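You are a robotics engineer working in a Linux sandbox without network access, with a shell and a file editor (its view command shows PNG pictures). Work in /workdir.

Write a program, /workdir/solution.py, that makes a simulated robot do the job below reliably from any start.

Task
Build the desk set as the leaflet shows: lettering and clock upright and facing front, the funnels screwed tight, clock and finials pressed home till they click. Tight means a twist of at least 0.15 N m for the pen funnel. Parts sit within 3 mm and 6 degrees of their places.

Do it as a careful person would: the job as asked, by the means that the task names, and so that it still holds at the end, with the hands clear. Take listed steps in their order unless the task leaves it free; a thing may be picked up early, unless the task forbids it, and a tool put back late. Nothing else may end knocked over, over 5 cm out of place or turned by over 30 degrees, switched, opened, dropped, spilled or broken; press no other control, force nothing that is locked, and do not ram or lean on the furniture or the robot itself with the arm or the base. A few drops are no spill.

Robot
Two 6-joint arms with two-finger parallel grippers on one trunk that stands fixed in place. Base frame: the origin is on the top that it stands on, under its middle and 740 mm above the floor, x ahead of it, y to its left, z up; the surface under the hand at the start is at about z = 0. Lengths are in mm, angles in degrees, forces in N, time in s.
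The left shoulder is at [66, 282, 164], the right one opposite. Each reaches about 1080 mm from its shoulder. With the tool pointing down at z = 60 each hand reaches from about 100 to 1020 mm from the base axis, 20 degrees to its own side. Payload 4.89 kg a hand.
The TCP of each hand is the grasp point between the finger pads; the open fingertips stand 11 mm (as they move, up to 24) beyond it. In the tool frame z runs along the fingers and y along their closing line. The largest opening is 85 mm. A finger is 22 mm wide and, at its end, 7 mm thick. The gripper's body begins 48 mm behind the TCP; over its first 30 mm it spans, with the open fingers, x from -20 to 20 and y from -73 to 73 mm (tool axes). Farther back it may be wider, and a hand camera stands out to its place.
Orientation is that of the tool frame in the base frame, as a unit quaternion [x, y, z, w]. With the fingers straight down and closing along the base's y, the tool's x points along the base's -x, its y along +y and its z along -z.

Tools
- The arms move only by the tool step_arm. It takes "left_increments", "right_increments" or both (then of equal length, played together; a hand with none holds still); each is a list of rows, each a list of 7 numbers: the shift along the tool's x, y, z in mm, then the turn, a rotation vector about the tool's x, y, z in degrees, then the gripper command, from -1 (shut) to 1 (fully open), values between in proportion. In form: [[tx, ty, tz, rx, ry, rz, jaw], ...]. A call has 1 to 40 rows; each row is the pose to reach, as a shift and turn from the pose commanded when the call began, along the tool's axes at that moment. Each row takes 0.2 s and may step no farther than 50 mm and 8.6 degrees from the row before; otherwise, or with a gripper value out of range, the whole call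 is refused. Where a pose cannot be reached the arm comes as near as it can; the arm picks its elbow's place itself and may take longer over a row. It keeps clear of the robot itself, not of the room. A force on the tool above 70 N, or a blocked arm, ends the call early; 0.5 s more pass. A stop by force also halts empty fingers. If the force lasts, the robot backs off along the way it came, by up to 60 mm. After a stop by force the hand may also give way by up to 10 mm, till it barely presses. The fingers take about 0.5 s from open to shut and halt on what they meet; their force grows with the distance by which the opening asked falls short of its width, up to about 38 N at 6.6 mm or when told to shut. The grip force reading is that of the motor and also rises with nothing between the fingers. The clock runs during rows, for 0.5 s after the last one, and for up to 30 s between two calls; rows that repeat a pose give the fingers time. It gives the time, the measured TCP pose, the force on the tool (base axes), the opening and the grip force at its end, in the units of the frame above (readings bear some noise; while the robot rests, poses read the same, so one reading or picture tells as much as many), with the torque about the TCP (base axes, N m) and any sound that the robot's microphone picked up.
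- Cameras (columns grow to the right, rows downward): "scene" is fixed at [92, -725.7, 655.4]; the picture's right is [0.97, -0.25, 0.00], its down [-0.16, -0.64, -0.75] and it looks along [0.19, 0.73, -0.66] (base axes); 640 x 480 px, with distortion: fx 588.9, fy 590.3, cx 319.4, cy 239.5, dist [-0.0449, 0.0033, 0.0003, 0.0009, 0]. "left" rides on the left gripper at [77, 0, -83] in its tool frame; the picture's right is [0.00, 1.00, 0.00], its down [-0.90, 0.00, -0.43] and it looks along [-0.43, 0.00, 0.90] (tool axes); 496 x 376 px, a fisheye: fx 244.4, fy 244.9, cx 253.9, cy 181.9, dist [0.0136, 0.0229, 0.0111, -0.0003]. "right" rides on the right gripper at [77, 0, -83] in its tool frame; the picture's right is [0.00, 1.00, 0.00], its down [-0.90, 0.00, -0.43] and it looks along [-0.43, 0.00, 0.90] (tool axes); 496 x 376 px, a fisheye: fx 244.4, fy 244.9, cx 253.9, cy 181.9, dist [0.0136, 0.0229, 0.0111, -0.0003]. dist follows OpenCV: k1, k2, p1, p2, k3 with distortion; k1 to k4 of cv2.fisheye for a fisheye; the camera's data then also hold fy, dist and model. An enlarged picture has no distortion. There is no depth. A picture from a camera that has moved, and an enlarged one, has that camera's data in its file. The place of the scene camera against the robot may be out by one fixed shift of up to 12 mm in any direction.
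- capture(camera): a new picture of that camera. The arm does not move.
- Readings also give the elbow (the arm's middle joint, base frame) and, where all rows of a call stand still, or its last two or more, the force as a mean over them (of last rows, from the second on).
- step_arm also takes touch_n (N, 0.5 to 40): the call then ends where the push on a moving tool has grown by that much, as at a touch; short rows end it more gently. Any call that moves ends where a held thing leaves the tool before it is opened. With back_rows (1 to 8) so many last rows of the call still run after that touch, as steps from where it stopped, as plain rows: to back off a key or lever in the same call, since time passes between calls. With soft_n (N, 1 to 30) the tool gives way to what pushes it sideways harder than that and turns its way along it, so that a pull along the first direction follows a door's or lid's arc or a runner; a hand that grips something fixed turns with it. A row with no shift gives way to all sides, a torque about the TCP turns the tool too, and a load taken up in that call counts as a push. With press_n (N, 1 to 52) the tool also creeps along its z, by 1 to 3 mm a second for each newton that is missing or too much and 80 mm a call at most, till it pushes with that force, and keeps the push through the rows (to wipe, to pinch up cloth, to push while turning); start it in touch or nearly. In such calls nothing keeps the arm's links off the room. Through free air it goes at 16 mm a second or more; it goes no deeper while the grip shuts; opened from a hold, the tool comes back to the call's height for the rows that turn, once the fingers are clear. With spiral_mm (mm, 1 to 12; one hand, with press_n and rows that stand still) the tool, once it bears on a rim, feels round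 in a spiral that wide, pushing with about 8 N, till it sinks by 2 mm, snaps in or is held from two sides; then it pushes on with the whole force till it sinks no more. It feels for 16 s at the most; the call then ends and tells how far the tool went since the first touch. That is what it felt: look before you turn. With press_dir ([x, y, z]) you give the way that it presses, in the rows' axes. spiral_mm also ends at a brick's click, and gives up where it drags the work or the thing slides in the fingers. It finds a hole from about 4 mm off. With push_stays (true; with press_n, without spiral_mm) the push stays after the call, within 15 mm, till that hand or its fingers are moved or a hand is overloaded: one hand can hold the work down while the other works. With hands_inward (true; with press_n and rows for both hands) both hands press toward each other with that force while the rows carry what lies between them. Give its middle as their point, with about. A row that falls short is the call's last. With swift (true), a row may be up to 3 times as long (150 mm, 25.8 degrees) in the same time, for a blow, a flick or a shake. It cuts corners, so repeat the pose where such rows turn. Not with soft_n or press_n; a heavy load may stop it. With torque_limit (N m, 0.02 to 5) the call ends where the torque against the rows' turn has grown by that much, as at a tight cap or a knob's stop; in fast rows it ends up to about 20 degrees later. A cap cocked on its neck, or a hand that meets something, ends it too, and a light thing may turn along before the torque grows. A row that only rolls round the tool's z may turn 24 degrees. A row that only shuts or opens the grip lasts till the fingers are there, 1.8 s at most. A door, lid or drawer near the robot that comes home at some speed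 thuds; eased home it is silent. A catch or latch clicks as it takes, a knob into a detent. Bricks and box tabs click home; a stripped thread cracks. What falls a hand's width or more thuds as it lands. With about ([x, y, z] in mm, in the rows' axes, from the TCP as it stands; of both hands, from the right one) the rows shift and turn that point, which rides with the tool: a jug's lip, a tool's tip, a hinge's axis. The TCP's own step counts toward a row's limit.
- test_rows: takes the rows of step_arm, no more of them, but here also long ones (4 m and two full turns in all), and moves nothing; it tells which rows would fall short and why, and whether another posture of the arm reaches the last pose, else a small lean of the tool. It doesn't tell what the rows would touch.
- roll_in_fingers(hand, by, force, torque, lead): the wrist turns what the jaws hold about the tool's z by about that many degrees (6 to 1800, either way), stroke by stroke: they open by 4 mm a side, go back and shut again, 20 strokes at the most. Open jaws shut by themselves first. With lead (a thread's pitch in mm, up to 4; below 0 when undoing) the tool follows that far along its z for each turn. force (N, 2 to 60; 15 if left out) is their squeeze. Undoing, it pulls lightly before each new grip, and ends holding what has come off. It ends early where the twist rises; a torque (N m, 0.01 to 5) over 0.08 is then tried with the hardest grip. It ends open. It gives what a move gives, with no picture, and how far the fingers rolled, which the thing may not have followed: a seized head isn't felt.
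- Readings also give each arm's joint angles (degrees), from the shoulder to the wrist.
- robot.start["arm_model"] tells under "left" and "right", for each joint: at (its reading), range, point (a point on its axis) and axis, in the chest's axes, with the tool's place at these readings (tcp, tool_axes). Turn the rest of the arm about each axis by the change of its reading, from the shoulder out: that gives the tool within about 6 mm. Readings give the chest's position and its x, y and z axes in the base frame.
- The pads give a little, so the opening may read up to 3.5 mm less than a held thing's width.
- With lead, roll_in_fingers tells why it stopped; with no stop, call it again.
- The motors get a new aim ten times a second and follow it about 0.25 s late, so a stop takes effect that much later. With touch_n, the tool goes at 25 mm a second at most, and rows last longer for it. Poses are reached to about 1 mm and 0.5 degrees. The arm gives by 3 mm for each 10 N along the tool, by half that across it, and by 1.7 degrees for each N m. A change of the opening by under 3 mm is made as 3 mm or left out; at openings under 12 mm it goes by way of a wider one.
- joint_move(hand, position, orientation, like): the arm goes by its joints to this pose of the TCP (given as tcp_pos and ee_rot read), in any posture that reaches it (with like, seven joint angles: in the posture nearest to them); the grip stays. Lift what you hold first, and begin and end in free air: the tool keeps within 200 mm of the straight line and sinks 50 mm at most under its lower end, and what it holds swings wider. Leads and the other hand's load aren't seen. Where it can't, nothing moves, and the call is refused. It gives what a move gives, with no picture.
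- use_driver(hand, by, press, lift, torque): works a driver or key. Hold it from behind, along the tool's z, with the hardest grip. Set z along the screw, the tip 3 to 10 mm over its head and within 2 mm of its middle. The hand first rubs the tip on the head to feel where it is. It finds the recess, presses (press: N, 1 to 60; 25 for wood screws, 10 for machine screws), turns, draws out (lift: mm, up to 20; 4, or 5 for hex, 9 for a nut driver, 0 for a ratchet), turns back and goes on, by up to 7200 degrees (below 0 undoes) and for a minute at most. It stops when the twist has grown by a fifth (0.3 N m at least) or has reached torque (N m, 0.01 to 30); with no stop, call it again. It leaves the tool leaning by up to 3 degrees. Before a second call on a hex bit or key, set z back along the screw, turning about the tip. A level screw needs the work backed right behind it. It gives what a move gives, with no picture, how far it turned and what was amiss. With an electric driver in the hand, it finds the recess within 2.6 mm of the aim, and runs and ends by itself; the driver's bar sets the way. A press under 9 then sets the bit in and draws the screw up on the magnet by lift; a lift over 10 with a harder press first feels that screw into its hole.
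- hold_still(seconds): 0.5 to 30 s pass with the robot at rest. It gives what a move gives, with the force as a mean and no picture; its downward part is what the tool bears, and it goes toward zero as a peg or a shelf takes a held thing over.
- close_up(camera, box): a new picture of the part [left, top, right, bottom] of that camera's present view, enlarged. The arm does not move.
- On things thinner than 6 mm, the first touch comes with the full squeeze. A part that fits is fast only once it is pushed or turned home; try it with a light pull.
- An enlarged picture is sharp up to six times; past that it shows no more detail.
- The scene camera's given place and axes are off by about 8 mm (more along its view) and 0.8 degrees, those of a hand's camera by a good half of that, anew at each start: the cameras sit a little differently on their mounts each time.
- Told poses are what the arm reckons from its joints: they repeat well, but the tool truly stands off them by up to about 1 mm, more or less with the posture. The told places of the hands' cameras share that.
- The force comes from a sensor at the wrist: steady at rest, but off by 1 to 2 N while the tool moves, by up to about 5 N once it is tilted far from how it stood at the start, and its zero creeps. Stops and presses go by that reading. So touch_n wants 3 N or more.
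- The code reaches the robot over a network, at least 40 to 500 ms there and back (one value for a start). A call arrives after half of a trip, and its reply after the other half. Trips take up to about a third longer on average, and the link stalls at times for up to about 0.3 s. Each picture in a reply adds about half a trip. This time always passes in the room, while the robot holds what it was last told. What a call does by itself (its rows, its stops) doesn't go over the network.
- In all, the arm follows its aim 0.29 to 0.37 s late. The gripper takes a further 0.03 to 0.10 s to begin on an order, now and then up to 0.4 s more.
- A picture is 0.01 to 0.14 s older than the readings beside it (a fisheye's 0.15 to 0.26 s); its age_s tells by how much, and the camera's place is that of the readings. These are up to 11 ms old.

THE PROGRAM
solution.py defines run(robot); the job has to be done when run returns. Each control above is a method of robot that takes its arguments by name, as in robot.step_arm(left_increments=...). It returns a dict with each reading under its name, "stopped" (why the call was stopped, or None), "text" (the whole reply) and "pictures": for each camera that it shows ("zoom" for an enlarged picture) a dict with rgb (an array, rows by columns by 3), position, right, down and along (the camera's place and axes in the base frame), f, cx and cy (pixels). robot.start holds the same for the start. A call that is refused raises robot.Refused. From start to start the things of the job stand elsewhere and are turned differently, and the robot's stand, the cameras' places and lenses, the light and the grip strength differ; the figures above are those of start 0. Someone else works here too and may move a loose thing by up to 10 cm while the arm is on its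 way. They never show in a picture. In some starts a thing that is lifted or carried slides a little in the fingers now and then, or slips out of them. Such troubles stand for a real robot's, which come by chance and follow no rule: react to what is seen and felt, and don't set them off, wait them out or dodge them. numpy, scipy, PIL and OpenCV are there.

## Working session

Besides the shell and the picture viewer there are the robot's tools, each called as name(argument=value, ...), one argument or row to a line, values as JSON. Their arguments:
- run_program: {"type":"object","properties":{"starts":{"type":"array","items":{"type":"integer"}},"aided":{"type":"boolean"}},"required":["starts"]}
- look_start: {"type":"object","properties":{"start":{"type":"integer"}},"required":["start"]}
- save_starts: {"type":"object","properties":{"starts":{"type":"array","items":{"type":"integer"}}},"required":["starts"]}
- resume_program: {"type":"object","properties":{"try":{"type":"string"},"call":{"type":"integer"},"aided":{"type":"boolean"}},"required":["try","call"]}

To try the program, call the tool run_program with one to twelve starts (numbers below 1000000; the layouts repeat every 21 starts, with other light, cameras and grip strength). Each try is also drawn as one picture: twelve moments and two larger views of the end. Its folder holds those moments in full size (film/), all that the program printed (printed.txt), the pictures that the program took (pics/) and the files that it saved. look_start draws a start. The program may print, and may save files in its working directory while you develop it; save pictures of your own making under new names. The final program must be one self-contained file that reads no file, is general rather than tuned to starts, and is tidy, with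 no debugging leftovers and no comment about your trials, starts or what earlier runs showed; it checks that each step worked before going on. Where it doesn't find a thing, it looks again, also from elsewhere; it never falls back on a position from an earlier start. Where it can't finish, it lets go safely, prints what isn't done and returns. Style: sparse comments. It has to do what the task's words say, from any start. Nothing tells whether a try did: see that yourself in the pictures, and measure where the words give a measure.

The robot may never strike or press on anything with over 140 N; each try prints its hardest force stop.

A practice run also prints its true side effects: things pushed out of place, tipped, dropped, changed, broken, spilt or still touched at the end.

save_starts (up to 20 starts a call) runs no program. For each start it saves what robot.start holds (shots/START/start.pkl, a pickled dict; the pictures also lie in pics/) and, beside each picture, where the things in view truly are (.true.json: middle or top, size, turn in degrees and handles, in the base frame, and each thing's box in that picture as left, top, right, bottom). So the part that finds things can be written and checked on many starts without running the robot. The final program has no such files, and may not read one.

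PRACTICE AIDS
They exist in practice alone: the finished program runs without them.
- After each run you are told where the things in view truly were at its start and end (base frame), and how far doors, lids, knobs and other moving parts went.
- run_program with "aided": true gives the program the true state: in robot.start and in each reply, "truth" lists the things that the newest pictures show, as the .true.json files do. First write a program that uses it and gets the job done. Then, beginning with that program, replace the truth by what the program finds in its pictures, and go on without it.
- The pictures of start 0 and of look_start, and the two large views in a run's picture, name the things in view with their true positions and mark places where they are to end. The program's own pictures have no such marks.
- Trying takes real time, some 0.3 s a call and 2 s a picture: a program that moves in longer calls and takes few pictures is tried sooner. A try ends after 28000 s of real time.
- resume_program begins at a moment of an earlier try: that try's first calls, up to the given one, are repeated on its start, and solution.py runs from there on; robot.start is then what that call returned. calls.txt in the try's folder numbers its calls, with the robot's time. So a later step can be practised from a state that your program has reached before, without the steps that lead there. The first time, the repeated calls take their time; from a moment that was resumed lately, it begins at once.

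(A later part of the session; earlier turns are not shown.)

```bash
cd /workdir; cat dev/p5_space.py dev/p6_plan.py
```

```text
# ---------------------------------------------------------------- keeping clear

PARKS = [np.array([a, -38, 100, 62, 90, 0], float) for a in (-20, 20, 60, 95, -60)]
BODY_GAP, FOREARM_GAP, TRUNK_GAP, ARM_GAP = 25.0, 32.0, 13.0, 28.0
LEVERS = np.array([9, 9, 7, 5, 4.5, 1.8])
TRAVEL_GAP = 15.0
UNSEEN = [block((-300, -900, 0), (430, 900, 160)), block((430, -900, 0), (900, 900, 270))]


def arm_beads(hand, q, width=OPEN):
    gripper = np.vstack([PALM, finger_beads(width)[::6]])
    return np.concatenate([hand.arm.links(q), carried(hand.arm.pose(q), gripper)], -2)


class Space:
    """Judges stacks of poses of one hand against the room, the trunk and both arms."""

    def __init__(self, hand, blocks, others, daring):
        self.arm, self.refused, self.blocks, self.others, self.daring = hand.arm, hand.refused, blocks, others, daring

    def gaps(self, q, T, width, load):
        links, palm, near = self.arm.links(q), carried(T, PALM), finger_beads(width)
        near = carried(T, near if load is None else np.vstack([near, load]))
        room = np.minimum(block_gap(self.blocks, near) - 0.4,
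                          block_gap(self.blocks, np.concatenate([palm, links[:, 15:]], 1)) - 6)
        gripper = np.concatenate([palm, near[:, near[0, :, 3] > 5][:, ::2]], 1)
        moving = np.concatenate([gripper, links[:, 6:]], 1)
        own = [block_gap(TRUNK, moving) - TRUNK_GAP,
               gap_between(np.concatenate([gripper, links[:, WRIST]], 1), links[:, UPPER]) - BODY_GAP,
               gap_between(np.concatenate([gripper, links[:, -3:]], 1), links[:, FORE]) - FOREARM_GAP,
               np.max([gap_between(moving, other) for other in self.others], 0) - ARM_GAP]
        shunned = [np.linalg.norm((q - posture) * LEVERS, axis=1) - 20 for posture in self.refused]
        return room, np.min([np.min(own, 0) + self.daring, *shunned], 0)

    def slack(self, poses, width, load=None):
        """The spare distance at each pose; below zero a pose is not to be used."""
        T = np.reshape(poses, (-1, 4, 4))
        q = self.arm.joints(T)
        least = np.full(len(T), -99.0)
        reached = np.flatnonzero(~np.isnan(q[:, 0]))
        for k in range(0, len(reached), 200):
            some = reached[k:k + 200]
            least[some] = np.minimum(*self.gaps(q[some], T[some], width, load))
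        return least.reshape(np.shape(poses)[:-2])

    def swing(self, qa, qb, step):
        return np.linspace(qa, qb, int(np.linalg.norm((qb - qa) * LEVERS) / step) + 2)

    def route(self, start, goal, width, load=None):
        """A clear way from start to goal as a list of poses, or None. It rises first if it leads far, and slows near things."""
        ends = np.array([start, goal])
        q_ends = self.arm.joints(ends)
        if np.isnan(q_ends).any():
            return None
        room_ends, own_ends = self.gaps(q_ends, ends, width, load)

        def clear(q, widening):
            away = np.linalg.norm((q[:, None] - q_ends) * LEVERS, axis=2)
            some = (away.min(1) < 200) | (np.arange(len(q)) % 3 == (len(q) - 1) % 3)
            room, own = self.gaps(q[some], self.arm.pose(q[some]), width, load)
            wanted = np.minimum(np.minimum(room_ends, 3) - 1 + widening * away[some], TRAVEL_GAP).min(1)
            return np.all(room >= wanted) and np.all(own >= np.minimum(own_ends - 2 + 0.03 * away[some], 0).min(1))

        def joined(qa, qb):
            return clear(self.swing(qa, qb, 8), 0.08)

        def raised(T, height):
            q = self.arm.joints(np.array([T] + line(T, moved(T, Z * max(0, height - T[2, 3])), 7)))
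            return list(q[::4]) + [q[-1]] if np.isfinite(q).all() and clear(q, 0.03) else None

        span = np.linalg.norm((q_ends[0] - q_ends[1]) * LEVERS)
        stops = None
        heights = (0, 150, 210, 270, 340) if span < 330 else (210, 270, 150, 340, 0) if load is None else (110, 160, 210, 270, 340, 0)
        for height in heights:
            out, back = raised(start, height), raised(goal, height)
            if out and back and joined(out[-1], back[-1]):
                stops = out + back[::-1]
                break
        if stops is None:
            out, back = (next(filter(None, (raised(T, h) for h in (270, 210, 150))), [q]) for T, q in zip(ends, q_ends))
            middle = search(out[-1], back[-1], joined)
            if middle is None:
                return None
            stops = out + middle + back[::-1]
        fine = np.concatenate([self.swing(a, b, 8) for a, b in zip(stops, stops[1:])])
        poses, way = self.arm.pose(fine), [start]
        strides = minimum_filter1d(np.clip(2.2 * self.gaps(fine, poses, width, load)[0], 12, 46), 9)
        for here, ahead, stride in zip(poses, poses[1:], strides):
            if len(line(way[-1], ahead, stride)) > 1:
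                way.append(here)
        return way[1:] + [goal]


def search(qa, qb, joined):
    """Stops between two postures, found by growing a tree from each; None if the trees don't meet."""
    draw = np.random.default_rng(0)
    trees = [[qa]], [[qb]]

    def nearest(tree, q):
        return min(tree, key=lambda branch: np.linalg.norm((branch[-1] - q) * LEVERS))

    for k in range(500):
        aim = qa + (qb - qa) * draw.random() + draw.normal(0, [25, 22, 25, 30, 18, 50]) + [0, -5, -12, -15, 0, 0]
        aim = np.clip(aim, JOINT_RANGE[:, 0] + 3, JOINT_RANGE[:, 1] - 3)
        branch = nearest(trees[k % 2], aim)
        q = branch[-1] + (aim - branch[-1]) * min(1, draw.uniform(60, 400) / np.linalg.norm((aim - branch[-1]) * LEVERS))
        if not joined(branch[-1], q):
            continue
        trees[k % 2].append(branch + [q])
        other = nearest(trees[1 - k % 2], q)
        if joined(q, other[-1]):
            path = (branch + [q] + other[::-1])[::1 - 2 * (k % 2)]
            stops = [path.pop(0)]
            while path:
                skip = next(i for i in range(len(path) - 1, -1, -1) if i == 0 or joined(stops[-1], path[i]))
                stops, path = stops + [path[skip]], path[skip + 1:]
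            return stops
    return None


class Cell:
    """Both hands and what is known to stand round them."""

    def __init__(self, robot):
        self.robot = robot
        self.hands = [Hand(robot, 'left'), Hand(robot, 'right')]
        self.base, self.things, self.fixed = None, [], UNSEEN
        self.tried, self.mirages, self.daring = [], [], 0

    def other(self, hand):
        return self.hands[hand is self.hands[0]]

    def loose(self, kind):
        return [thing for thing in self.things if thing.kind is kind and not thing.fitted]

    def space(self, hand, without=(), as_it_is=False):
        """Unless it is taken as it is, the idle arm may be in whichever parking pose suits."""
        skip = list(without) + [h.held.thing for h in self.hands if h.held]
        blocks = [TABLE] + self.fixed + [b for t in self.things if t not in skip for b in t.blocks()]
        idle = self.other(hand)
        others = [arm_beads(idle, idle.q, idle.width)] if as_it_is else [arm_beads(idle, q) for q in PARKS[::2] + PARKS[3:4]]
        return Space(hand, blocks, others, self.daring)

    def drive(self, hand, goal, width=None):
        """Takes the hand to the goal while the other one stays; False if no way is found.

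        It first rises, if need be, to where the fingers have room to go to their new width.
        """
        space, width = self.space(hand, as_it_is=True), hand.asked if width is None else width
        if width != hand.asked:
            sweep = np.vstack([finger_beads(w) for w in np.linspace(hand.asked, width, 5)])
            lifts = (moved(hand.T, height * Z) for height in (0, 25, 50, 90, 140))
            roomy = next((T for T in lifts if block_gap(space.blocks, carried(T, sweep)) > 8), None)
            if roomy is None or roomy[2, 3] > hand.T[2, 3] and not self.drive(hand, roomy):
                return False
        way = space.route(hand.T, goal, *((hand.held.width, hand.held.beads()) if hand.held else (width,)))
        why = way and hand.play([hand.T] * (width != hand.asked) + way, width)
        if why:
            raise Trouble(f'the {hand.name} hand was stopped on its way: {why}')
        return bool(way)

    def travel(self, hand, goal, width=None, then=()):
        """Takes the hand to the goal, first parking the other arm clear of it and of the poses that follow."""
        idle = self.other(hand)
        postures = hand.arm.joints(np.array([goal, *then]))
        if np.isnan(postures).any():
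            raise Trouble('a pose is out of reach')
        mine = arm_beads(hand, postures).reshape(-1, 4)

        def room(q):
            return min(gap_between(mine, arm_beads(idle, q)), 70)

        if idle.T[2, 3] > 400 and room(idle.q) >= min(50, max(map(room, PARKS)) - 3) and self.drive(hand, goal, width):
            return
        for again in (False, True):
            for q in sorted(PARKS, key=room, reverse=True)[:3]:
                if room(q) > ARM_GAP - 3 and self.drive(idle, idle.arm.pose(q)) and self.drive(hand, goal, width):
                    return
            if not again:
                any(self.drive(hand, hand.arm.pose(q)) for q in PARKS[:2])
        raise Trouble(f'no clear way for the {hand.name} hand')


# ---------------------------------------------------------------- choosing hands and grips

class Place:
    """Where a part belongs on the base, on which earlier parts it rests, and how deep it goes in along its way."""

    def __init__(self, kind, pose, depth, hosts=(), way=-Z, sunk=TOP):
        self.kind, self.pose, self.depth, self.hosts, self.way, self.sunk = kind, pose, depth, hosts, way, sunk
        self.standoff = depth + (STANDOFF if way[2] else 8)
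        self.thing = None

    def goal(self, base):
        """The part's pose as its hosts stand now."""
        if len(self.hosts) == 2:
            a, b = (apply(host.thing.T, (5, 0, 52)) for host in self.hosts)
            return upright((a + b) / 2 - self.depth * Z, np.degrees(np.arctan2(*(b - a)[1::-1])))
        if self.hosts:
            host = self.hosts[0]
            mouth = apply(inv(host.pose), self.pose[:3, 3] - self.depth * self.way)
            if self.kind.round and self.way[2]:
                return moved(base.T @ self.pose, apply(host.thing.T, mouth) - apply(base.T @ host.pose, mouth))
            return host.thing.T @ inv(host.pose) @ self.pose
        return base.T @ self.pose


def places():
    """The leaflet's steps, in their order."""
    case = Place(CASE, shift(*CASE_AT, TOP - 10), 10)
    clock = Place(CLOCK, case.pose @ CLOCK_IN_CASE, 7.5, [case], Y)
    pillars = [Place(PILLAR, upright((*at, TOP - 12), 180 * (at[0] > 0)), 12) for at in PILLARS_AT]
    sign = Place(SIGN, shift(0, PILLARS_AT[0][1], TOP + 4), 36, pillars)
    finials = [Place(FINIAL, pillar.pose @ shift(z=52), 6, [pillar]) for pillar in pillars]
    rosettes = [Place(ROSETTE, shift(*at, TOP), STUD_TOP - TOP) for at in STUDS_AT]
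    funnels = [Place(FUNNEL, shift(*at, TOP + 9), STUD_TOP - TOP - 9) for at in STUDS_AT]
    pens = [Place(PEN, funnel.pose @ shift(z=15), 45, [funnel], sunk=TOP + 69) for funnel in funnels]
    return [case, clock, *pillars, sign, *finials, *rosettes, *funnels, *pens]


class Load:
    def __init__(self, thing, pose, width, point):
        self.thing, self.pose, self.width, self.point = thing, pose, width, point
        self.unsure, self.attempts = False, 0

    def grip(self):
        grip = Grip(self.point, self.width, 0, 0)
        grip.tool = inv(self.pose)
        return grip

    def beads(self):
        return carried(self.pose, self.thing.kind.beads)


class Move:
    """One carry: to the part's place (spun about its own axis), or else to a resting pose, let go with a lean from that."""

    def __init__(self, hand, grip, spare, spin=np.eye(4), rest=None, lean=None):
        self.hand, self.grip, self.spare, self.spin, self.rest, self.lean = hand, grip, spare, spin, rest, lean


SPARES, RELEASE, STANDOFF, APPROACH, RETREAT = (16, 9), 9, 30, 55, 25
TOPPLES = [(30, 2), (50, 2), (62, 3), (68, 4), (70, 8)]


def shifted(poses, offsets):
    """Each pose with each of the offsets added to its position."""
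    poses = np.repeat(poses[:, None], len(offsets), 1)
    poses[..., :3, 3] += offsets
    return poses


def effort(space, tools, width, spare, out, back=RETREAT, loose=False):
    """How awkward it is to take or leave a part at each tool pose; infinite where it can't be done.

    The part goes in or out by the shift out. A loose one may also come back the way the hand went.
    """
    cost = np.full(len(tools), np.inf)
    some = np.flatnonzero(space.slack(tools, width + spare) > 0)
    if len(some):
        backs = space.slack(tools[some, None] @ np.array([shift(z=-d) for d in (10, back / 2, back)]), min(width + spare, OPEN))
        lifts = space.slack(shifted(tools[some], np.outer((0, 0.5, 1), out)), width)
        q = space.arm.joints(tools[some])
        limit = np.minimum(q - JOINT_RANGE[:, 0], JOINT_RANGE[:, 1] - q).min(1)
        strain = np.maximum(0, 14 - backs[:, -1]) + np.maximum(0, 20 - limit) / 2
        cost[some] = np.where(backs.min(1) > 0, strain + np.where(lifts.min(1) > 0, 0, 8 if loose else np.inf), np.inf)
    return cost


def way_out(thing):
    """The lift that frees a part from where it stands."""
    if thing.sunk > thing.T[2, 3]:
        return thing.T[:3, 2] * (thing.sunk - thing.T[2, 3] + STANDOFF)
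    return Z * (STANDOFF + 10)


def takes(space, thing, grips):
    """The grips by which a hand can take the thing, as (cost, grip, spare opening)."""
    best = {}
    for width, (k, spare) in itertools.product({g.width for g in grips}, enumerate(SPARES)):
        some = [g for g in grips if g.width == width and g not in best and (thing.T @ g.tool)[2, 2] < -0.3]
        if some:
            costs = effort(space, thing.T @ np.array([g.tool for g in some]), width, spare, way_out(thing), APPROACH, not thing.seat)
            best.update({g: (cost + g.cost + 6 * k, g, spare) for cost, g in zip(costs, some) if cost < np.inf})
    return list(best.values())


def fittings(space, place, base, grips):
    """For each grip with which a hand can fit the part: the costs and the spins about the part's axis."""
    goal, out = place.goal(base), -base.T[:3, :3] @ place.way * place.standoff
    spins = np.array([turn(Z, a) for a in ANY_ROLL] if place.kind.round and place.way[2] else [np.eye(4)])
    found, alike = {}, {}
    for grip in grips:
        roll = turn(Z, yaw_of(grip.tool @ turn(Z, 90))) if len(spins) > 1 else np.eye(4)
        key = np.round(inv(roll) @ grip.tool, 2).tobytes().replace(np.float64(-0.0).tobytes(), np.float64(0).tobytes())
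        if key not in alike:
            alike[key] = effort(space, goal @ spins @ inv(roll) @ grip.tool, grip.width, place.kind.release, out)
        if alike[key].min() < np.inf:
            found[grip] = alike[key] + 2 * (place.kind is FUNNEL) * np.isinf(alike[key]).sum(), spins @ inv(roll)
    return found


def prop_poses():
    """Poses, in the case's frame, at which shut fingers touch its back, and how far from the clock's axis they do."""
    fingers, poses, misses = finger_beads(0), [], []
    leans = [(0, 0), *itertools.product(range(-90, 91, 30), (12, 25, 40, 55))]
    for (x, z), (side, tilt), roll in itertools.product(((0, 60), (0, 80), (13, 80), (-13, 80)), leans, range(0, 360, 45)):
        T = shift(x, 0, z) @ turn(Z, side) @ turn(X, -tilt) @ DOWN @ turn(Z, roll) @ shift(z=3 - tip(0))
        behind = carried(T, fingers)
        behind = behind[(np.abs(behind[:, 0]) < 29 + behind[:, 3]) & (behind[:, 2] < 89 + behind[:, 3])]
        x, y, z, radius = behind[np.argmin(behind[:, 1] - behind[:, 3])]
        if abs(x) < 22:
            poses.append(moved(T, Y * (11 + radius - y)))
            misses.append(np.hypot(2 * x, z - 60))
    return np.array(poses), np.array(misses)


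def props(cell, hand, case, tools):
    """For each of the hand's poses at the clock, the other hand's poses behind the case, as (cost, pose), best first."""
    helper = cell.other(hand)
    poses, misses = prop_poses()
    poses, back = case.T @ poses, case.T[:3, 1]
    slack = cell.space(helper, [case]).slack(shifted(poses, np.outer((0, 3), back)), 0).min(1)
    poses, slack, misses = poses[slack > 0], slack[slack > 0], misses[slack > 0]
    q = helper.arm.joints(poses)
    limit = np.minimum(q - JOINT_RANGE[:, 0], JOINT_RANGE[:, 1] - q).min(1)
    strain = np.maximum(0, 12 - slack) + np.maximum(0, 20 - limit) / 2 + 5 * (1 + poses[:, :3, 2] @ back) + misses / 5
    found, arms = [], arm_beads(helper, q, 0)
    for tool in tools:
        gaps = gap_between(arms, arm_beads(hand, hand.arm.joints(tool), 45)) - ARM_GAP if len(poses) else slack
        costs = strain + np.maximum(0, 10 - gaps) + 8 * np.maximum(0, 1 - gaps)
        found.append([(costs[k], poses[k]) for k in np.argsort(costs) if gaps[k] > -7])
    return found


def pressings(cell, hand, place, grips):
    """As fittings, for the clock: only the grips that leave the other hand room behind the case."""
    fits = fittings(cell.space(hand, cell.loose(CLOCK)), place, cell.base, grips)
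    backings = props(cell, hand, place.hosts[0].thing, [place.goal(cell.base) @ grip.tool for grip in fits])
    return {grip: (costs + found[0][0], spins) for (grip, (costs, spins)), found in zip(fits.items(), backings) if found}


def roomy(cell, T, limit):
    """Whether, with the base at this pose, the two hands could press the clock in with no more than so much strain."""
    trial, (case, clock, *_) = copy(cell), places()
    trial.base, case.thing = Thing(BASE, T), Thing(CASE, T @ case.pose)
    trial.things = [trial.base, case.thing] + [t for t in cell.things if t.kind not in (BASE, CASE)]
    return any(costs.min() + grip.cost < limit for hand in cell.hands
               for grip, (costs, _) in pressings(trial, hand, clock, CLOCK.grips).items())


def drags(cell):
    """Small clear moves of the base to where there is room for the clock, as (hand, tool poses in the case's socket).

    Parted fingers are stiff only across the socket, so they turn the base or shift it that way.
    """
    base = cell.base
    blocks = TRUNK + feet(cell) + [b for t in cell.things if base not in (t, t.seat) for b in t.blocks()]
    options = itertools.product((0, 13, -13, 23, -23, 50, -50), (0, 20, -20, 40, -40))
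    for angle, way in sorted(options, key=lambda o: abs(o[0]) ** 1.2 + abs(o[1]))[1:]:
        goal = base.T @ shift(y=way) @ turn(Z, angle)
        path = np.array([base.T] + line(base.T, goal @ turn(Z, 4 * np.sign(angle)), 4, 2))
        beads = carried(path, BASE.beads)
        gaps, rear = block_gap(blocks, beads), beads[..., 0].min(1)
        if gaps.min() < min(gaps[0] - 1, 10) or rear.min() < min(rear[0], PLAN[0, 0, 0] + 20):
            continue
        holds = [(hand, path @ grip.tool) for hand in cell.hands for grip in SOCKET_GRIPS]
        costs = [effort(cell.space(hand, [base]), tools, SOCKET_WIDTH, 0, 40 * Z).max() for hand, tools in holds]
        if min(costs) < np.inf and roomy(cell, goal, 22):
            yield holds[int(np.argmin(costs))]


def feet(cell, radius=80):
    return [rod(radius, 0, 200, *(hand.arm.foot * hand.arm.mirror)[:2]) for hand in cell.hands]


def free_spots(cell, thing):
    """Bare places on the table, the roomiest near the thing first."""
    spots = np.array([(x, y, 20.0, 0) for x in range(130, 520, 26) for y in range(-420, 421, 26)])
    blocks = TRUNK + [b for t in cell.things if t is not thing for b in t.blocks()] + feet(cell, 110)
    room = block_gap(blocks, spots[:, None], 90.0) - thing.kind.radius / 2
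    order = np.argsort(0.12 * np.linalg.norm(spots[:, :2] - thing.middle[:2], axis=1) - room)
    chosen = []
    for spot in spots[order][room[order] > 22, :3] * [1, 1, 0]:
        if all(np.linalg.norm(spot - other) > 45 for other in chosen):
            chosen.append(spot)
    return chosen[:14]


def laying(kind, rest, grip):
    """The lean from a resting pose with which this grip can leave the part, or None. A disc may topple onto its back."""
    leans = [np.eye(4)]
    if kind in (CLOCK, ROSETTE) and rest[2, 2] > 0.999:
        side = unit(grip.tool[:3, 2] * [-1, -1, 0])
        for angle, drop in TOPPLES:
            cos, sin, _ = heading(angle)
            leans.append(moved(kind.resting(cos * Z + sin * side), drop * Z - kind.high[0] * (1 - cos) * side))
    for lean in leans:
        tool = rest @ lean @ grip.tool
        palm, fingers = (block_gap([TABLE], carried(tool, spheres)) for spheres in (PALM, finger_beads(grip.width)))
        if tool[2, 2] < -0.3 and palm > 6.5 and fingers > 0.45:
            return lean
    return None


def plan(cell, thing, place, prefer=None):
    """The next carry that brings the thing to its place or nearer to that, with its cost; None if there is none."""
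    kind = thing.kind
    spaces = {hand: cell.space(hand, [thing]) for hand in cell.hands}
    present = [thing.holder.held.grip()] if thing.holder else []
    grips = kind.grips + (present if present and (thing.holder.held.attempts < 2 or kind is SIGN) else [])
    fits = {hand: pressings(cell, hand, place, grips) if kind is CLOCK else fittings(space, place, cell.base, grips)
            for hand, space in spaces.items()}

    def swing(hand, A, B):
        return np.linalg.norm((hand.arm.joints(A) - hand.arm.joints(B)) * LEVERS, axis=-1) / 150

    def dislike(hand, grip):
        return 15 * cell.tried.count((hand, grip)) + 12 * (prefer not in (None, hand))

    def ways_to_hold(hand, part, grips):
        if part.holder:
            return [(0, grip, RELEASE) for grip in present if grip in grips and hand is part.holder]
        return takes(spaces[hand], part, [grip for grip in grips if grip not in present])

    def direct(part):
        moves = []
        for hand in cell.hands:
            for cost, grip, spare in ways_to_hold(hand, part, list(fits[hand])):
                costs, spins = fits[hand][grip]
                costs = costs + np.nan_to_num(swing(hand, part.T @ grip.tool, place.goal(cell.base) @ spins @ grip.tool))
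                cost += dislike(hand, grip) * (part is thing) + np.linalg.norm(part.middle - hand.arm.foot * hand.arm.mirror) / 200
                moves.append((cost + costs.min(), Move(hand, grip, spare, spins[costs.argmin()])))
        return min(moves, key=lambda m: m[0], default=(np.inf, None))

    def turnable(part):
        return min([cost for hand in cell.hands for cost, _, _ in takes(spaces[hand], part, righting)], default=np.inf), None

    best = straight = direct(thing)
    if best[0] < (np.inf if present else 45):
        return best
    holds = [(hand, *take) for hand in cell.hands for take in ways_to_hold(hand, thing, kind.turning + kind.grips + present)]
    ready = next((rest for rest in kind.rests if rest[2, 2] > 0.999), kind.rests[0])
    for rest, onward in [(ready, direct)] + [(rest, turnable) for rest in kind.rests if rest[2, 2] < 0.1][:1]:
        if onward is turnable:
            righting = [grip for grip in kind.turning + kind.grips if laying(kind, np.eye(4), grip) is not None]
        lays = [(cost + dislike(hand, grip) + 30 * (1 - lean[2, 2]), hand, grip, spare, lean)
                for hand, cost, grip, spare in holds if (lean := laying(kind, rest, grip)) is not None]
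        for spot in free_spots(cell, thing):
            poses, ways = np.array([upright(spot, yaw) @ rest for yaw in range(0, 360, 20)]), []
            for cost, hand, grip, spare, lean in sorted(lays, key=lambda lay: lay[0])[:6]:
                tools = poses @ lean @ grip.tool
                costs = effort(spaces[hand], tools, grip.width, RELEASE, STANDOFF * Z)
                costs += cost + np.nan_to_num(swing(hand, thing.T @ grip.tool, tools))
                ways += [(c, k, Move(hand, grip, spare, rest=poses[k], lean=lean)) for k, c in enumerate(costs) if c < np.inf]
            after = {}
            for cost, k, move in sorted(ways, key=lambda w: w[0]):
                fresh = k not in after and not any(np.allclose(poses[k], old) for old in thing.laid)
                if fresh and len(after) < (2 if kind.round and kind is not CLOCK and onward is direct else 9):
                    after[k] = onward(Thing(kind, poses[k]))[0]
                    best = min(best, (cost + after[k] + (25 if onward is direct else 75), move), key=lambda b: b[0])
            if best[0] < (60 if onward is direct else 110) and best is not straight:
                break
        if best[1]:
            break
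    return best
```

```bash
cd /workdir; sed -n 1,400p dev/p7_work.py
```

```text
# ---------------------------------------------------------------- looking round

SURVEY = [((440, 260, 340), 0), ((330, 40, 340), 0), ((190, 150, 340), 10)]
WIDER_SURVEY = [((480, 440, 380), 0), ((470, 60, 380), -10), ((300, 300, 360), 15), ((210, 40, 380), 25)]
TILES = [(20, 15, 220, 215), (153, 15, 353, 215), (285, 15, 485, 215)]
FINE = (3, 2, 1.2, 0.8, 0.6)


def extent(thing, margin, T=None):
    return apply(thing.T if T is None else T, cuboid(thing.kind.low - margin, thing.kind.high + margin))


def tour(cell, stops):
    views = []
    for hand, side in zip(cell.hands, (1, -1)):
        taken = []
        for (x, y, z), tilt in stops:
            try:
                cell.travel(hand, shift(x, side * y, z) @ turn(Y, tilt) @ DOWN, None if hand.held else OPEN)
            except Trouble:
                continue
            taken += [snap(hand, box=box) for box in TILES]
        if hand.white is None and taken:
            hand.white = table_colour(taken)
        views += taken
        for v in taken: keep(v, 'survey')  # dbg
    return views


def vantage(cell, hand, point, tool, aside, rise=60):
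    """Takes the hand, turned as near to this tool pose as it can be, to see the point from so far aside of straight on."""
    options = np.array(list(itertools.product((0, 35, 80, 130), (0, 25, -25, 55, -55, 90, -90, 135, -135, 180), (0, 20, -20))))
    poses = np.array([frame(point) @ turn(Z, yaw) @ frame(R=tool[:3, :3]) @ turn(Y, lean) @ shift(aside - 77, 0, -rise - more)
                      for more, yaw, lean in options])
    width, load = (hand.held.width, hand.held.beads()) if hand.held else (OPEN, None)
    slack = cell.space(hand).slack(poses, width, load)
    order = np.argsort(np.abs(options) @ (1, 1, 6) + 6 * np.maximum(0, 14 - slack))
    for pose in poses[order][slack[order] > 6][:3]:
        try:
            return cell.travel(hand, pose, None if hand.held else OPEN)
        except Trouble:
            continue
    raise Trouble(f'the {hand.name} hand finds no place to look from')


def calibrate_lenses(cell):
    middle, area = apply(cell.base.T, (0, 0, TOP)), plate(0, 2, TOP, 64, 50)
    for hand in cell.hands:
        facing = np.degrees(np.arctan2(*(middle - hand.arm.foot * hand.arm.mirror)[1::-1]))
        views, space = [], cell.space(hand)
        shots = [(-130, 0, 0), (-45, 0, 60), (45, 0, -60), (130, 0, 0), (0, 20, 0), (0, -15, 0),
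                 (-85, 0, 0), (85, 0, 0), (0, 0, 0), (-40, -20, 0), (40, -20, 0), (180, 0, 0), (180, 20, 0)]
        for k, (yaw, tilt, side) in enumerate(shots):
            R = turn(Z, facing + yaw) @ turn(Y, tilt) @ DOWN
            ray = apply(R, (-0.15, side / 250, 1))
            pose = moved(R, middle + ray * 260 / ray[2] - apply(R, LENS[:3, 3]))
            if len(views) < 6 and space.slack(pose, OPEN) > 0:
                try:
                    cell.travel(hand, pose, OPEN)
                except Trouble:
                    continue
                views.append(snap(hand, apply(cell.base.T, area)))
        cell.base.T = calibrate(hand, cell.base, views)
        hand.calibrated = True
        log('lens', hand.name, len(views), untwist(inv(LENS) @ hand.lens), cell.base.T[:3, 3], yaw_of(cell.base.T))  # dbg


def move_base(cell, T):
    for thing in cell.things:
        if thing.seat is cell.base:
            thing.T = T @ inv(cell.base.T) @ thing.T
    cell.base.T = T


def survey(cell, steps):
    """Finds the base, the stands and every part that is neither fitted nor held."""
    views = []
    for stops in SURVEY, WIDER_SURVEY:
        views += tour(cell, stops)
        T = find_base(views, cell.base)
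        if T is None:
            continue
        cell.base = cell.base or Thing(BASE, T)
        move_base(cell, T)
        if not all(hand.calibrated for hand in cell.hands):
            cell.things = [cell.base]
            calibrate_lenses(cell)
        if stops is SURVEY:
            inspect(cell, steps)
        held = [hand.held.thing for hand in cell.hands if hand.held]
        seated = [t for t in cell.things if t.seat is cell.base and t.sunk > 0 and t not in cell.mirages]
        things = [cell.base, *held, *seated]
        wanted = without([place.kind for place in steps], things)
        for thing in find_stands(views, cell.things):
            if thing.kind.fixture or thing.kind in wanted and doubts(thing, cell.mirages) < 2:
                things.append(thing)
                wanted = without(wanted, [thing])
        leaflet = find_leaflet(views, cell.base) or next((t for t in cell.things if t.kind is LEAFLET), None)
        things += [leaflet] if leaflet else []
        parts = find_parts(wanted, views, things, cell.mirages)
        cell.things, cell.fixed = things + parts, [] if leaflet else UNSEEN[1:]
        orient_board(cell.things)
        log('found', [(t.kind.name, *t.middle.round().astype(int).tolist()) for t in cell.things if not t.fitted], 'missing', [k.name for k in without(wanted, parts)])  # dbg
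        if leaflet and not without(wanted, parts):
            return
    if not cell.base:
        raise Lost('the base is nowhere to be seen')


def without(kinds, things):
    """The kinds, less one for each of the things."""
    return list((Counter(kinds) - Counter(thing.kind for thing in things)).elements())


def leeway(thing, settled):
    if thing.sunk > thing.T[2, 3]:
        lean = 3 if thing.kind is PEN else 0.7
        return 2, 2, 0.4, lean, lean, 2
    return (2, 2, 0.4, 0.2, 0.2, 4) if settled else (3, 3, 2, 6, 6, 10)


def identify(thing, views, things):
    """Turns a part of symmetrical outline so that its marks match the views; returns whether that is certain."""
    kind = thing.kind
    if kind is CLOCK:
        def red(T):
            return max(sampled(v.mask(RED), v, T, [[(0, 13, 17), (-1, 15.5, 17), (1, 15.5, 17)]]).mean() for v in views)

        thing.T = max((thing.T @ turn(Z, a) for a in range(0, 360, 3)), key=red)
        return red(thing.T) > 120
    if len(kind.twins) < 2:
        return True
    poses = [fit(Thing(kind, thing.T, thing.sunk), [v], (1, 1, 0.1, 0.1, 0.1, 1), things, FINE)[0] for v in views]
    scores = [sum(mark_seen(kind, T @ twin, v) for T, v in zip(poses, views)) for twin in kind.twins]
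    scores[0] += 1.2 * thing.oriented
    log('  marks', np.round(scores, 2))  # dbg
    thing.T = thing.T @ kind.twins[int(np.argmax(scores))]
    second, best = sorted(scores)[-2:]
    return best - second > 1.0


def examine(cell, hand, thing, tool):
    """Looks closely at a loose part and corrects its pose; returns the views."""
    kind, others = thing.kind, [t for t in cell.things if t is not thing]
    top = np.r_[thing.middle[:2], extent(thing, 0)[:, 2].max()]
    yaw = yaw_of(thing.T) + 90 if kind is SIGN else np.degrees(np.arctan2(-tool[0, 1], tool[1, 1]))
    views = []

    def look(turned, aside):
        vantage(cell, hand, top, turn(Z, yaw + turned) @ DOWN, aside)
        views.append(snap(hand, extent(thing, 12)))
        keep(views[-1], f'{kind.name}', [thing])  # dbg

    def worth(guess):
        guess.T, share = fit(guess, views, np.array(leeway(guess, False)) * (2, 2, 1, 1, 1, 1), others, (7, 5) + FINE)
        level = thing.sunk < 0 or abs(guess.T[2, 3] - thing.T[2, 3]) < 2.5
        return level * share * (1 if kind is SIGN else min(1, 0.3 + agreement(guess, views))), guess

    look(0, 0)
    look(0, 77)
    guesses = [worth(Thing(kind, thing.T, thing.sunk))]
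    if thing.sunk < 0 and (guesses[0][0] < 0.7 or kind is not CASE and abs(thing.T[2, 2]) < 0.95):
        found = sorted(candidates(kind, views, others), key=lambda c: -c[0])[:3]
        guesses += [worth(guess) for _, guess in found if np.linalg.norm(guess.middle - thing.middle) < 25]
    score, guess = max(guesses, key=lambda g: g[0])
    log('  examined', kind.name, hand.name, [round(g[0], 2) for g in guesses], guess.middle - thing.middle)  # dbg
    if score < 0.4:
        cell.mirages.append(thing)
        raise Lost(f'the {kind.name} is not where it was')
    thing.T, thing.oriented = guess.T, thing.oriented and guess is guesses[0][1]
    for turned in (180, 90, 270, None):
        thing.oriented = identify(thing, views, others)
        if thing.oriented or turned is None or kind in (PILLAR, CASE, CLOCK) and thing.T[2, 2] < 0.5:
            break
        look(turned, 100)
    thing.settled = thing.sunk < 0 and settle(thing, others)
    thing.T, share = fit(thing, views, leeway(thing, thing.settled), others, FINE)
    log('  at', thing.middle, 'axis', thing.T[:3, 2], 'yaw %.1f' % yaw_of(thing.T), 'share %.2f' % share, thing.settled)  # dbg
    return views


# ---------------------------------------------------------------- taking and putting

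CLICK, PITCH, TIGHT = 'snap', 1.0, 0.25
HOME, ASKEW, GONE, UNCLEAR = range(4)


def feel(hand, goal, touch=6.0, pace=2.0, fast=0.0):
    """Goes straight to the goal, the first mm of it faster, and stops at a touch; returns how much of the way is left."""
    way = goal[:3, 3] - hand.T[:3, 3]
    fast = np.clip(fast, 0, np.linalg.norm(way) - pace)
    middle = moved(goal, unit(way) * fast - way)
    why = hand.play((line(hand.T, middle, 5.0, 2) if fast > 0 else []) + line(middle, goal, pace, 2), touch_n=touch)
    left = (goal[:3, 3] - hand.T[:3, 3]) @ unit(way)
    log('  feel', why, 'left %.2f' % left, 'off', untwist(inv(goal) @ hand.T), 'F', hand.read('force'), hand.sounds)  # dbg
    return left


def let_go(hand, width, back=RETREAT):
    if hand.held:
        thing = hand.held.thing
        thing.T, thing.holder, hand.held = hand.T @ hand.held.pose, None, None
    hand.jaws(min(width, OPEN))
    hand.move(hand.T @ shift(z=-back), step=15)


def between_fingers(kind, grip):
    """How far the part reaches into the gripper, from the fingertips."""
    points = apply(inv(grip.tool), kind.points)
    return tip(grip.width) - min(points[np.abs(points[:, 0]) < 30, 2], default=0)


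def take(cell, move, thing, views):
    hand, grip, kind = move.hand, move.grip, thing.kind
    inside = between_fingers(kind, grip)
    back = max(inside + 15, 40)
    cell.tried.append((hand, grip))
    cell.travel(hand, thing.T @ grip.tool @ shift(z=-back), grip.width + move.spare, [thing.T @ grip.tool])
    views = views + [snap(hand, extent(thing, 6))]
    keep(views[-1], f'{kind.name} pre', [thing])  # dbg
    if fit(thing, views[-1:], leeway(thing, thing.settled), cell.things, FINE)[1] < (0.2 if kind is SIGN else 0.35):
        raise Lost(f'the {kind.name} has moved')
    before = thing.T  # dbg
    thing.T, share = fit(thing, views, leeway(thing, thing.settled), cell.things, FINE)
    log('  pre-grasp', untwist(inv(before) @ thing.T), 'share %.2f' % share)  # dbg
    goal = thing.T @ grip.tool
    out = way_out(thing)
    if not thing.seat and cell.space(hand, [thing]).slack(shifted(goal[None], np.outer((0.5, 1), out)), grip.width).min() < 2:
        out = 3 * Z - np.linalg.norm(out) * goal[:3, 2]
    if not hand.reaches(goal, moved(goal, out)):
        raise Trouble(f'the {hand.name} arm can\'t take the {kind.name} that way')
    hand.move(goal @ shift(z=-inside - 4), step=15)
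    if feel(hand, goal, fast=inside - 2) > 1.5:
        hand.move(goal @ shift(z=-back), step=15)
        raise Trouble(f'a finger met something at the {kind.name}')
    width = hand.jaws(0)
    log('  width', width, hand.read('grasp_force'), 'F', hand.read('force'))  # dbg
    pose = squared(inv(hand.T) @ thing.T, grip)
    closed = max(grip.width - 4.5, EMPTY) < width < grip.width + 2.5
    if not closed or hand.move(moved(hand.T, out), step=5, touch_n=9) or hand.width < EMPTY:
        log('  not taken', hand.reply['stopped'], hand.width)  # dbg
        let_go(hand, grip.width + move.spare, back)
        raise Trouble(f'the {kind.name} did not come with the fingers')
    hand.held, thing.holder = Load(thing, pose, grip.width, grip.point), hand
    thing.sunk, thing.seat = -50.0, None


def squared(pose, grip):
    """The part's pose in the hand once the pads have centred it and turned it parallel to them."""
    error = untwist(pose @ grip.tool)
    return twist(error * [1, 0, 1, 0, 1, 0]) @ inv(grip.tool)


def check_load(hand, view):
    """Corrects the pose of the held part. Only if that fits clearly better is it taken to have slid or swung."""
    load, kind = hand.held, hand.held.thing.kind
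    thing, axes, before = load.thing, view.tool[:3, :3], view.tool @ load.pose
    pads = frame(apply(before, load.point))

    def found(swing, spread, reaches, handicap):
        thing.T = pads @ turn(axes[:, 1], swing) @ inv(pads) @ before
        if kind is SIGN:
            spread = np.multiply(spread, (2, 1.5, 0.01, 0.01, 1, 0.01))
        thing.T, share = fit(thing, [view], spread, (), reaches, axes)
        if kind is CLOCK and identify(thing, [view], ()):
            thing.T, share = fit(thing, [view], (0.2, 0.2, 0.2, 0.2, 0.2, 8), (), FINE, thing.T[:3, :3])
        return share - handicap, np.linalg.norm(apply(thing.T, kind.points) - apply(before, kind.points), axis=1).max(), thing.T

    fits = [found(0, (0.4, 0.2, 0.3, 0.1, 0.1, 0.1), FINE, 0), found(0, (0.4, 0.2, 3, 0.5, 3, 0.5), FINE, 0.08)]
    if max(share for share, _, _ in fits) < 0.6 or fits[0][1] > 1.5 or fits[1][1] > 3:
        swings = (0, 15, -15) if kind is SIGN else (0, 20, -20, 45, -45, 90, -90, 135, -135)
        fits += [found(a, (1.2, 0.6, 9, 1.5, 9, 1.5), WIDE + FINE, 0.1 + abs(a) / 1500) for a in swings]
    share, slid, T = max(fits, key=lambda f: f[0])
    log('  load', np.r_[axes.T @ (apply(T, load.point) - pads[:3, 3]), rotvec(inv(view.tool) @ T @ inv(load.pose))], 'shares', np.array([f[0] for f in fits[:3]]), hand.width)  # dbg
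    load.unsure = share < 0.25
    thing.T = before if load.unsure else T
    load.pose = inv(view.tool) @ thing.T
    if load.unsure or slid > 5:
        raise Trouble(f'the {kind.name} slid in the fingers')


def lay_down(cell, move, thing):
    hand, pose = move.hand, move.rest @ move.lean
    goal = pose @ inv(hand.held.pose)
    cell.travel(hand, moved(goal, STANDOFF * Z), None, [goal])
    view = snap(hand, np.vstack([extent(thing, 8, hand.T @ hand.held.pose), extent(thing, 0, pose)]))
    check_load(hand, view)
    keep(view, f'{thing.kind.name} lay', [thing])  # dbg
    goal = pose @ inv(hand.held.pose)
    hand.move(moved(goal, 8 * Z), step=10)
    feel(hand, moved(goal, -0.6 * Z), 4.0)
    let_go(hand, move.grip.width + RELEASE)
    thing.laid.append(move.rest)
    thing.T = thing.T @ inv(move.lean)
    thing.T = moved(thing.T, Z * (move.rest[2, 3] - thing.T[2, 3]))


def make_room(cell):
    """Where the arms would be in each other's way at the clock, drags the base a little; returns whether it did."""
    busy = any(hand.held for hand in cell.hands) or any(t.seat is cell.base and t.sunk > 0 for t in cell.things)
    hand, tools = (None, None) if busy or roomy(cell, cell.base.T, 33) else next(drags(cell), (None, None))
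    if hand is None:
        return False
    cell.travel(hand, moved(tools[0], 40 * Z), SOCKET_WIDTH, tools[[0, -1]])
    known = cell.base.T
    refit_base(cell, [snap(hand, extent(cell.base, 0))])
    tools = cell.base.T @ inv(known) @ tools
    hand.move(moved(tools[0], 10 * Z), step=10)
    if feel(hand, tools[0]) < 2:
        why = hand.play([*tools[1:], tools[-2]], touch_n=30)
        log('  dragged', why, hand.read('force'), hand.read('wrist_torque'))  # dbg
    cell.base.T = hand.T @ inv(tools[0]) @ cell.base.T
    hand.move(moved(hand.T, 40 * Z), step=8)
    return True


def refit_base(cell, views):
    """Corrects the base's pose by the last of the views; the earlier ones move with it."""
    scope = 1 if len(views) == 1 else 0.4
    T, share = fit(cell.base, views[-1:], (2 * scope, 2 * scope, 0.4, 0.05, 0.05, 0.7 * scope), cell.things, (5,) + FINE)
    log('  base', untwist(inv(cell.base.T) @ T), 'share %.2f' % share)  # dbg
    T = upright(T[:3, 3], yaw_of(T))
    for view in views[:-1]:
        view.tool = T @ inv(cell.base.T) @ view.tool
    move_base(cell, T)
    return share


def refit_seat(cell, place, views):
    """Corrects the pose of the base and of the parts that the next one goes into."""
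    shares = [refit_base(cell, views)]
    for host in place.hosts:
        host.thing.T = cell.base.T @ host.pose
        host.thing.T, share = fit(host.thing, views, (0.3, 0.3, 0.2, 1, 1, 1), cell.things, FINE)
        log('  host', untwist(inv(cell.base.T @ host.pose) @ host.thing.T), 'share %.2f' % share)  # dbg
        shares.append(share)
    if max(shares[1:] or shares) < 0.35:
        raise Lost(f'the seat of the {place.kind.name} is not where it was')


def bring(cell, move, thing, place):
    """Carries the part to just before its place and measures both; returns the tool pose that seats it, and the way in."""
    hand, way = move.hand, cell.base.T[:3, :3] @ place.way

    def seated():
        return place.goal(cell.base) @ move.spin @ inv(hand.held.pose)

    mouth = place.goal(cell.base)[:3, 3] - place.depth * way
    area = mouth + cuboid(*np.outer((-1, 1), (thing.kind.radius * 0.6 + 14,) * 2 + (12,)))
    area = np.vstack([area] + [extent(host.thing, 3) for host in place.hosts])
    bottom = apply(hand.held.pose, thing.kind.points)[:, 2].max()
    vantage(cell, hand, mouth, seated(), 5, bottom + 35)
    views = [snap(hand, area)]
    if thing.kind is CLOCK:
        check_load(hand, snap(hand, extent(thing, 8, hand.T @ hand.held.pose)))
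    keep(views[-1], f'{thing.kind.name} seat', cell.things)  # dbg
    refit_seat(cell, place, views)
    cell.travel(hand, moved(seated(), -way * place.standoff), None, [seated()])
    views.append(snap(hand, np.vstack([area, extent(thing, 5, hand.T @ hand.held.pose)])))
    check_load(hand, views[-1])
    refit_seat(cell, place, views)
    keep(views[-1], f'{thing.kind.name} near', cell.things)  # dbg
    if not hand.reaches(moved(seated(), 2 * way)):
        raise Trouble(f'the {hand.name} arm can\'t fit the {thing.kind.name} that way')
    return seated(), way, views


def short_of(hand, goal, way):
    return (goal[:3, 3] - hand.T[:3, 3]) @ way


def approach(hand, place, goal, way):
    """Brings the part to 2 mm before its mouth; returns the push that the sensor reads there in free air."""
    for gap in (6, 2):
        why = hand.move(moved(goal, -way * (place.depth + gap)), step=8)
        log('  above', untwist(inv(moved(goal, -way * (place.depth + gap))) @ hand.T))  # dbg
        if why:
            raise Trouble(f'the hand was stopped before the seat: {why}')
    return -hand.read('force') @ way


def push(hand, way, newtons, rows=8, **options):
    return hand.play([hand.T] * rows, press_n=float(max(newtons, 1)), press_dir=(way @ hand.T[:3, :3]).tolist(), **options)


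def slide_in(hand, place, goal, way, catch=0.0):
    """Lets the part slide under a light push that gives way sideways, till it is so near its seat or stuck."""
    tare, before, searched = approach(hand, place, goal, way), np.inf, False
    while (left := short_of(hand, goal, way)) > catch + 1.5:
        if left < before - 1:
            why = push(hand, way, tare + 9, int(7 + left / 3), soft_n=1)
        elif left > max(place.depth - 2.5, catch + 2) and not searched:
            why, searched = push(hand, way, tare + 9, spiral_mm=3), True
        else:
            break
        before = left
        log('  slid', why, searched, 'short %.2f' % short_of(hand, goal, way), untwist(inv(goal) @ hand.T), 'F', hand.read('force'), hand.sounds)  # dbg
    if left > catch + 3:
```

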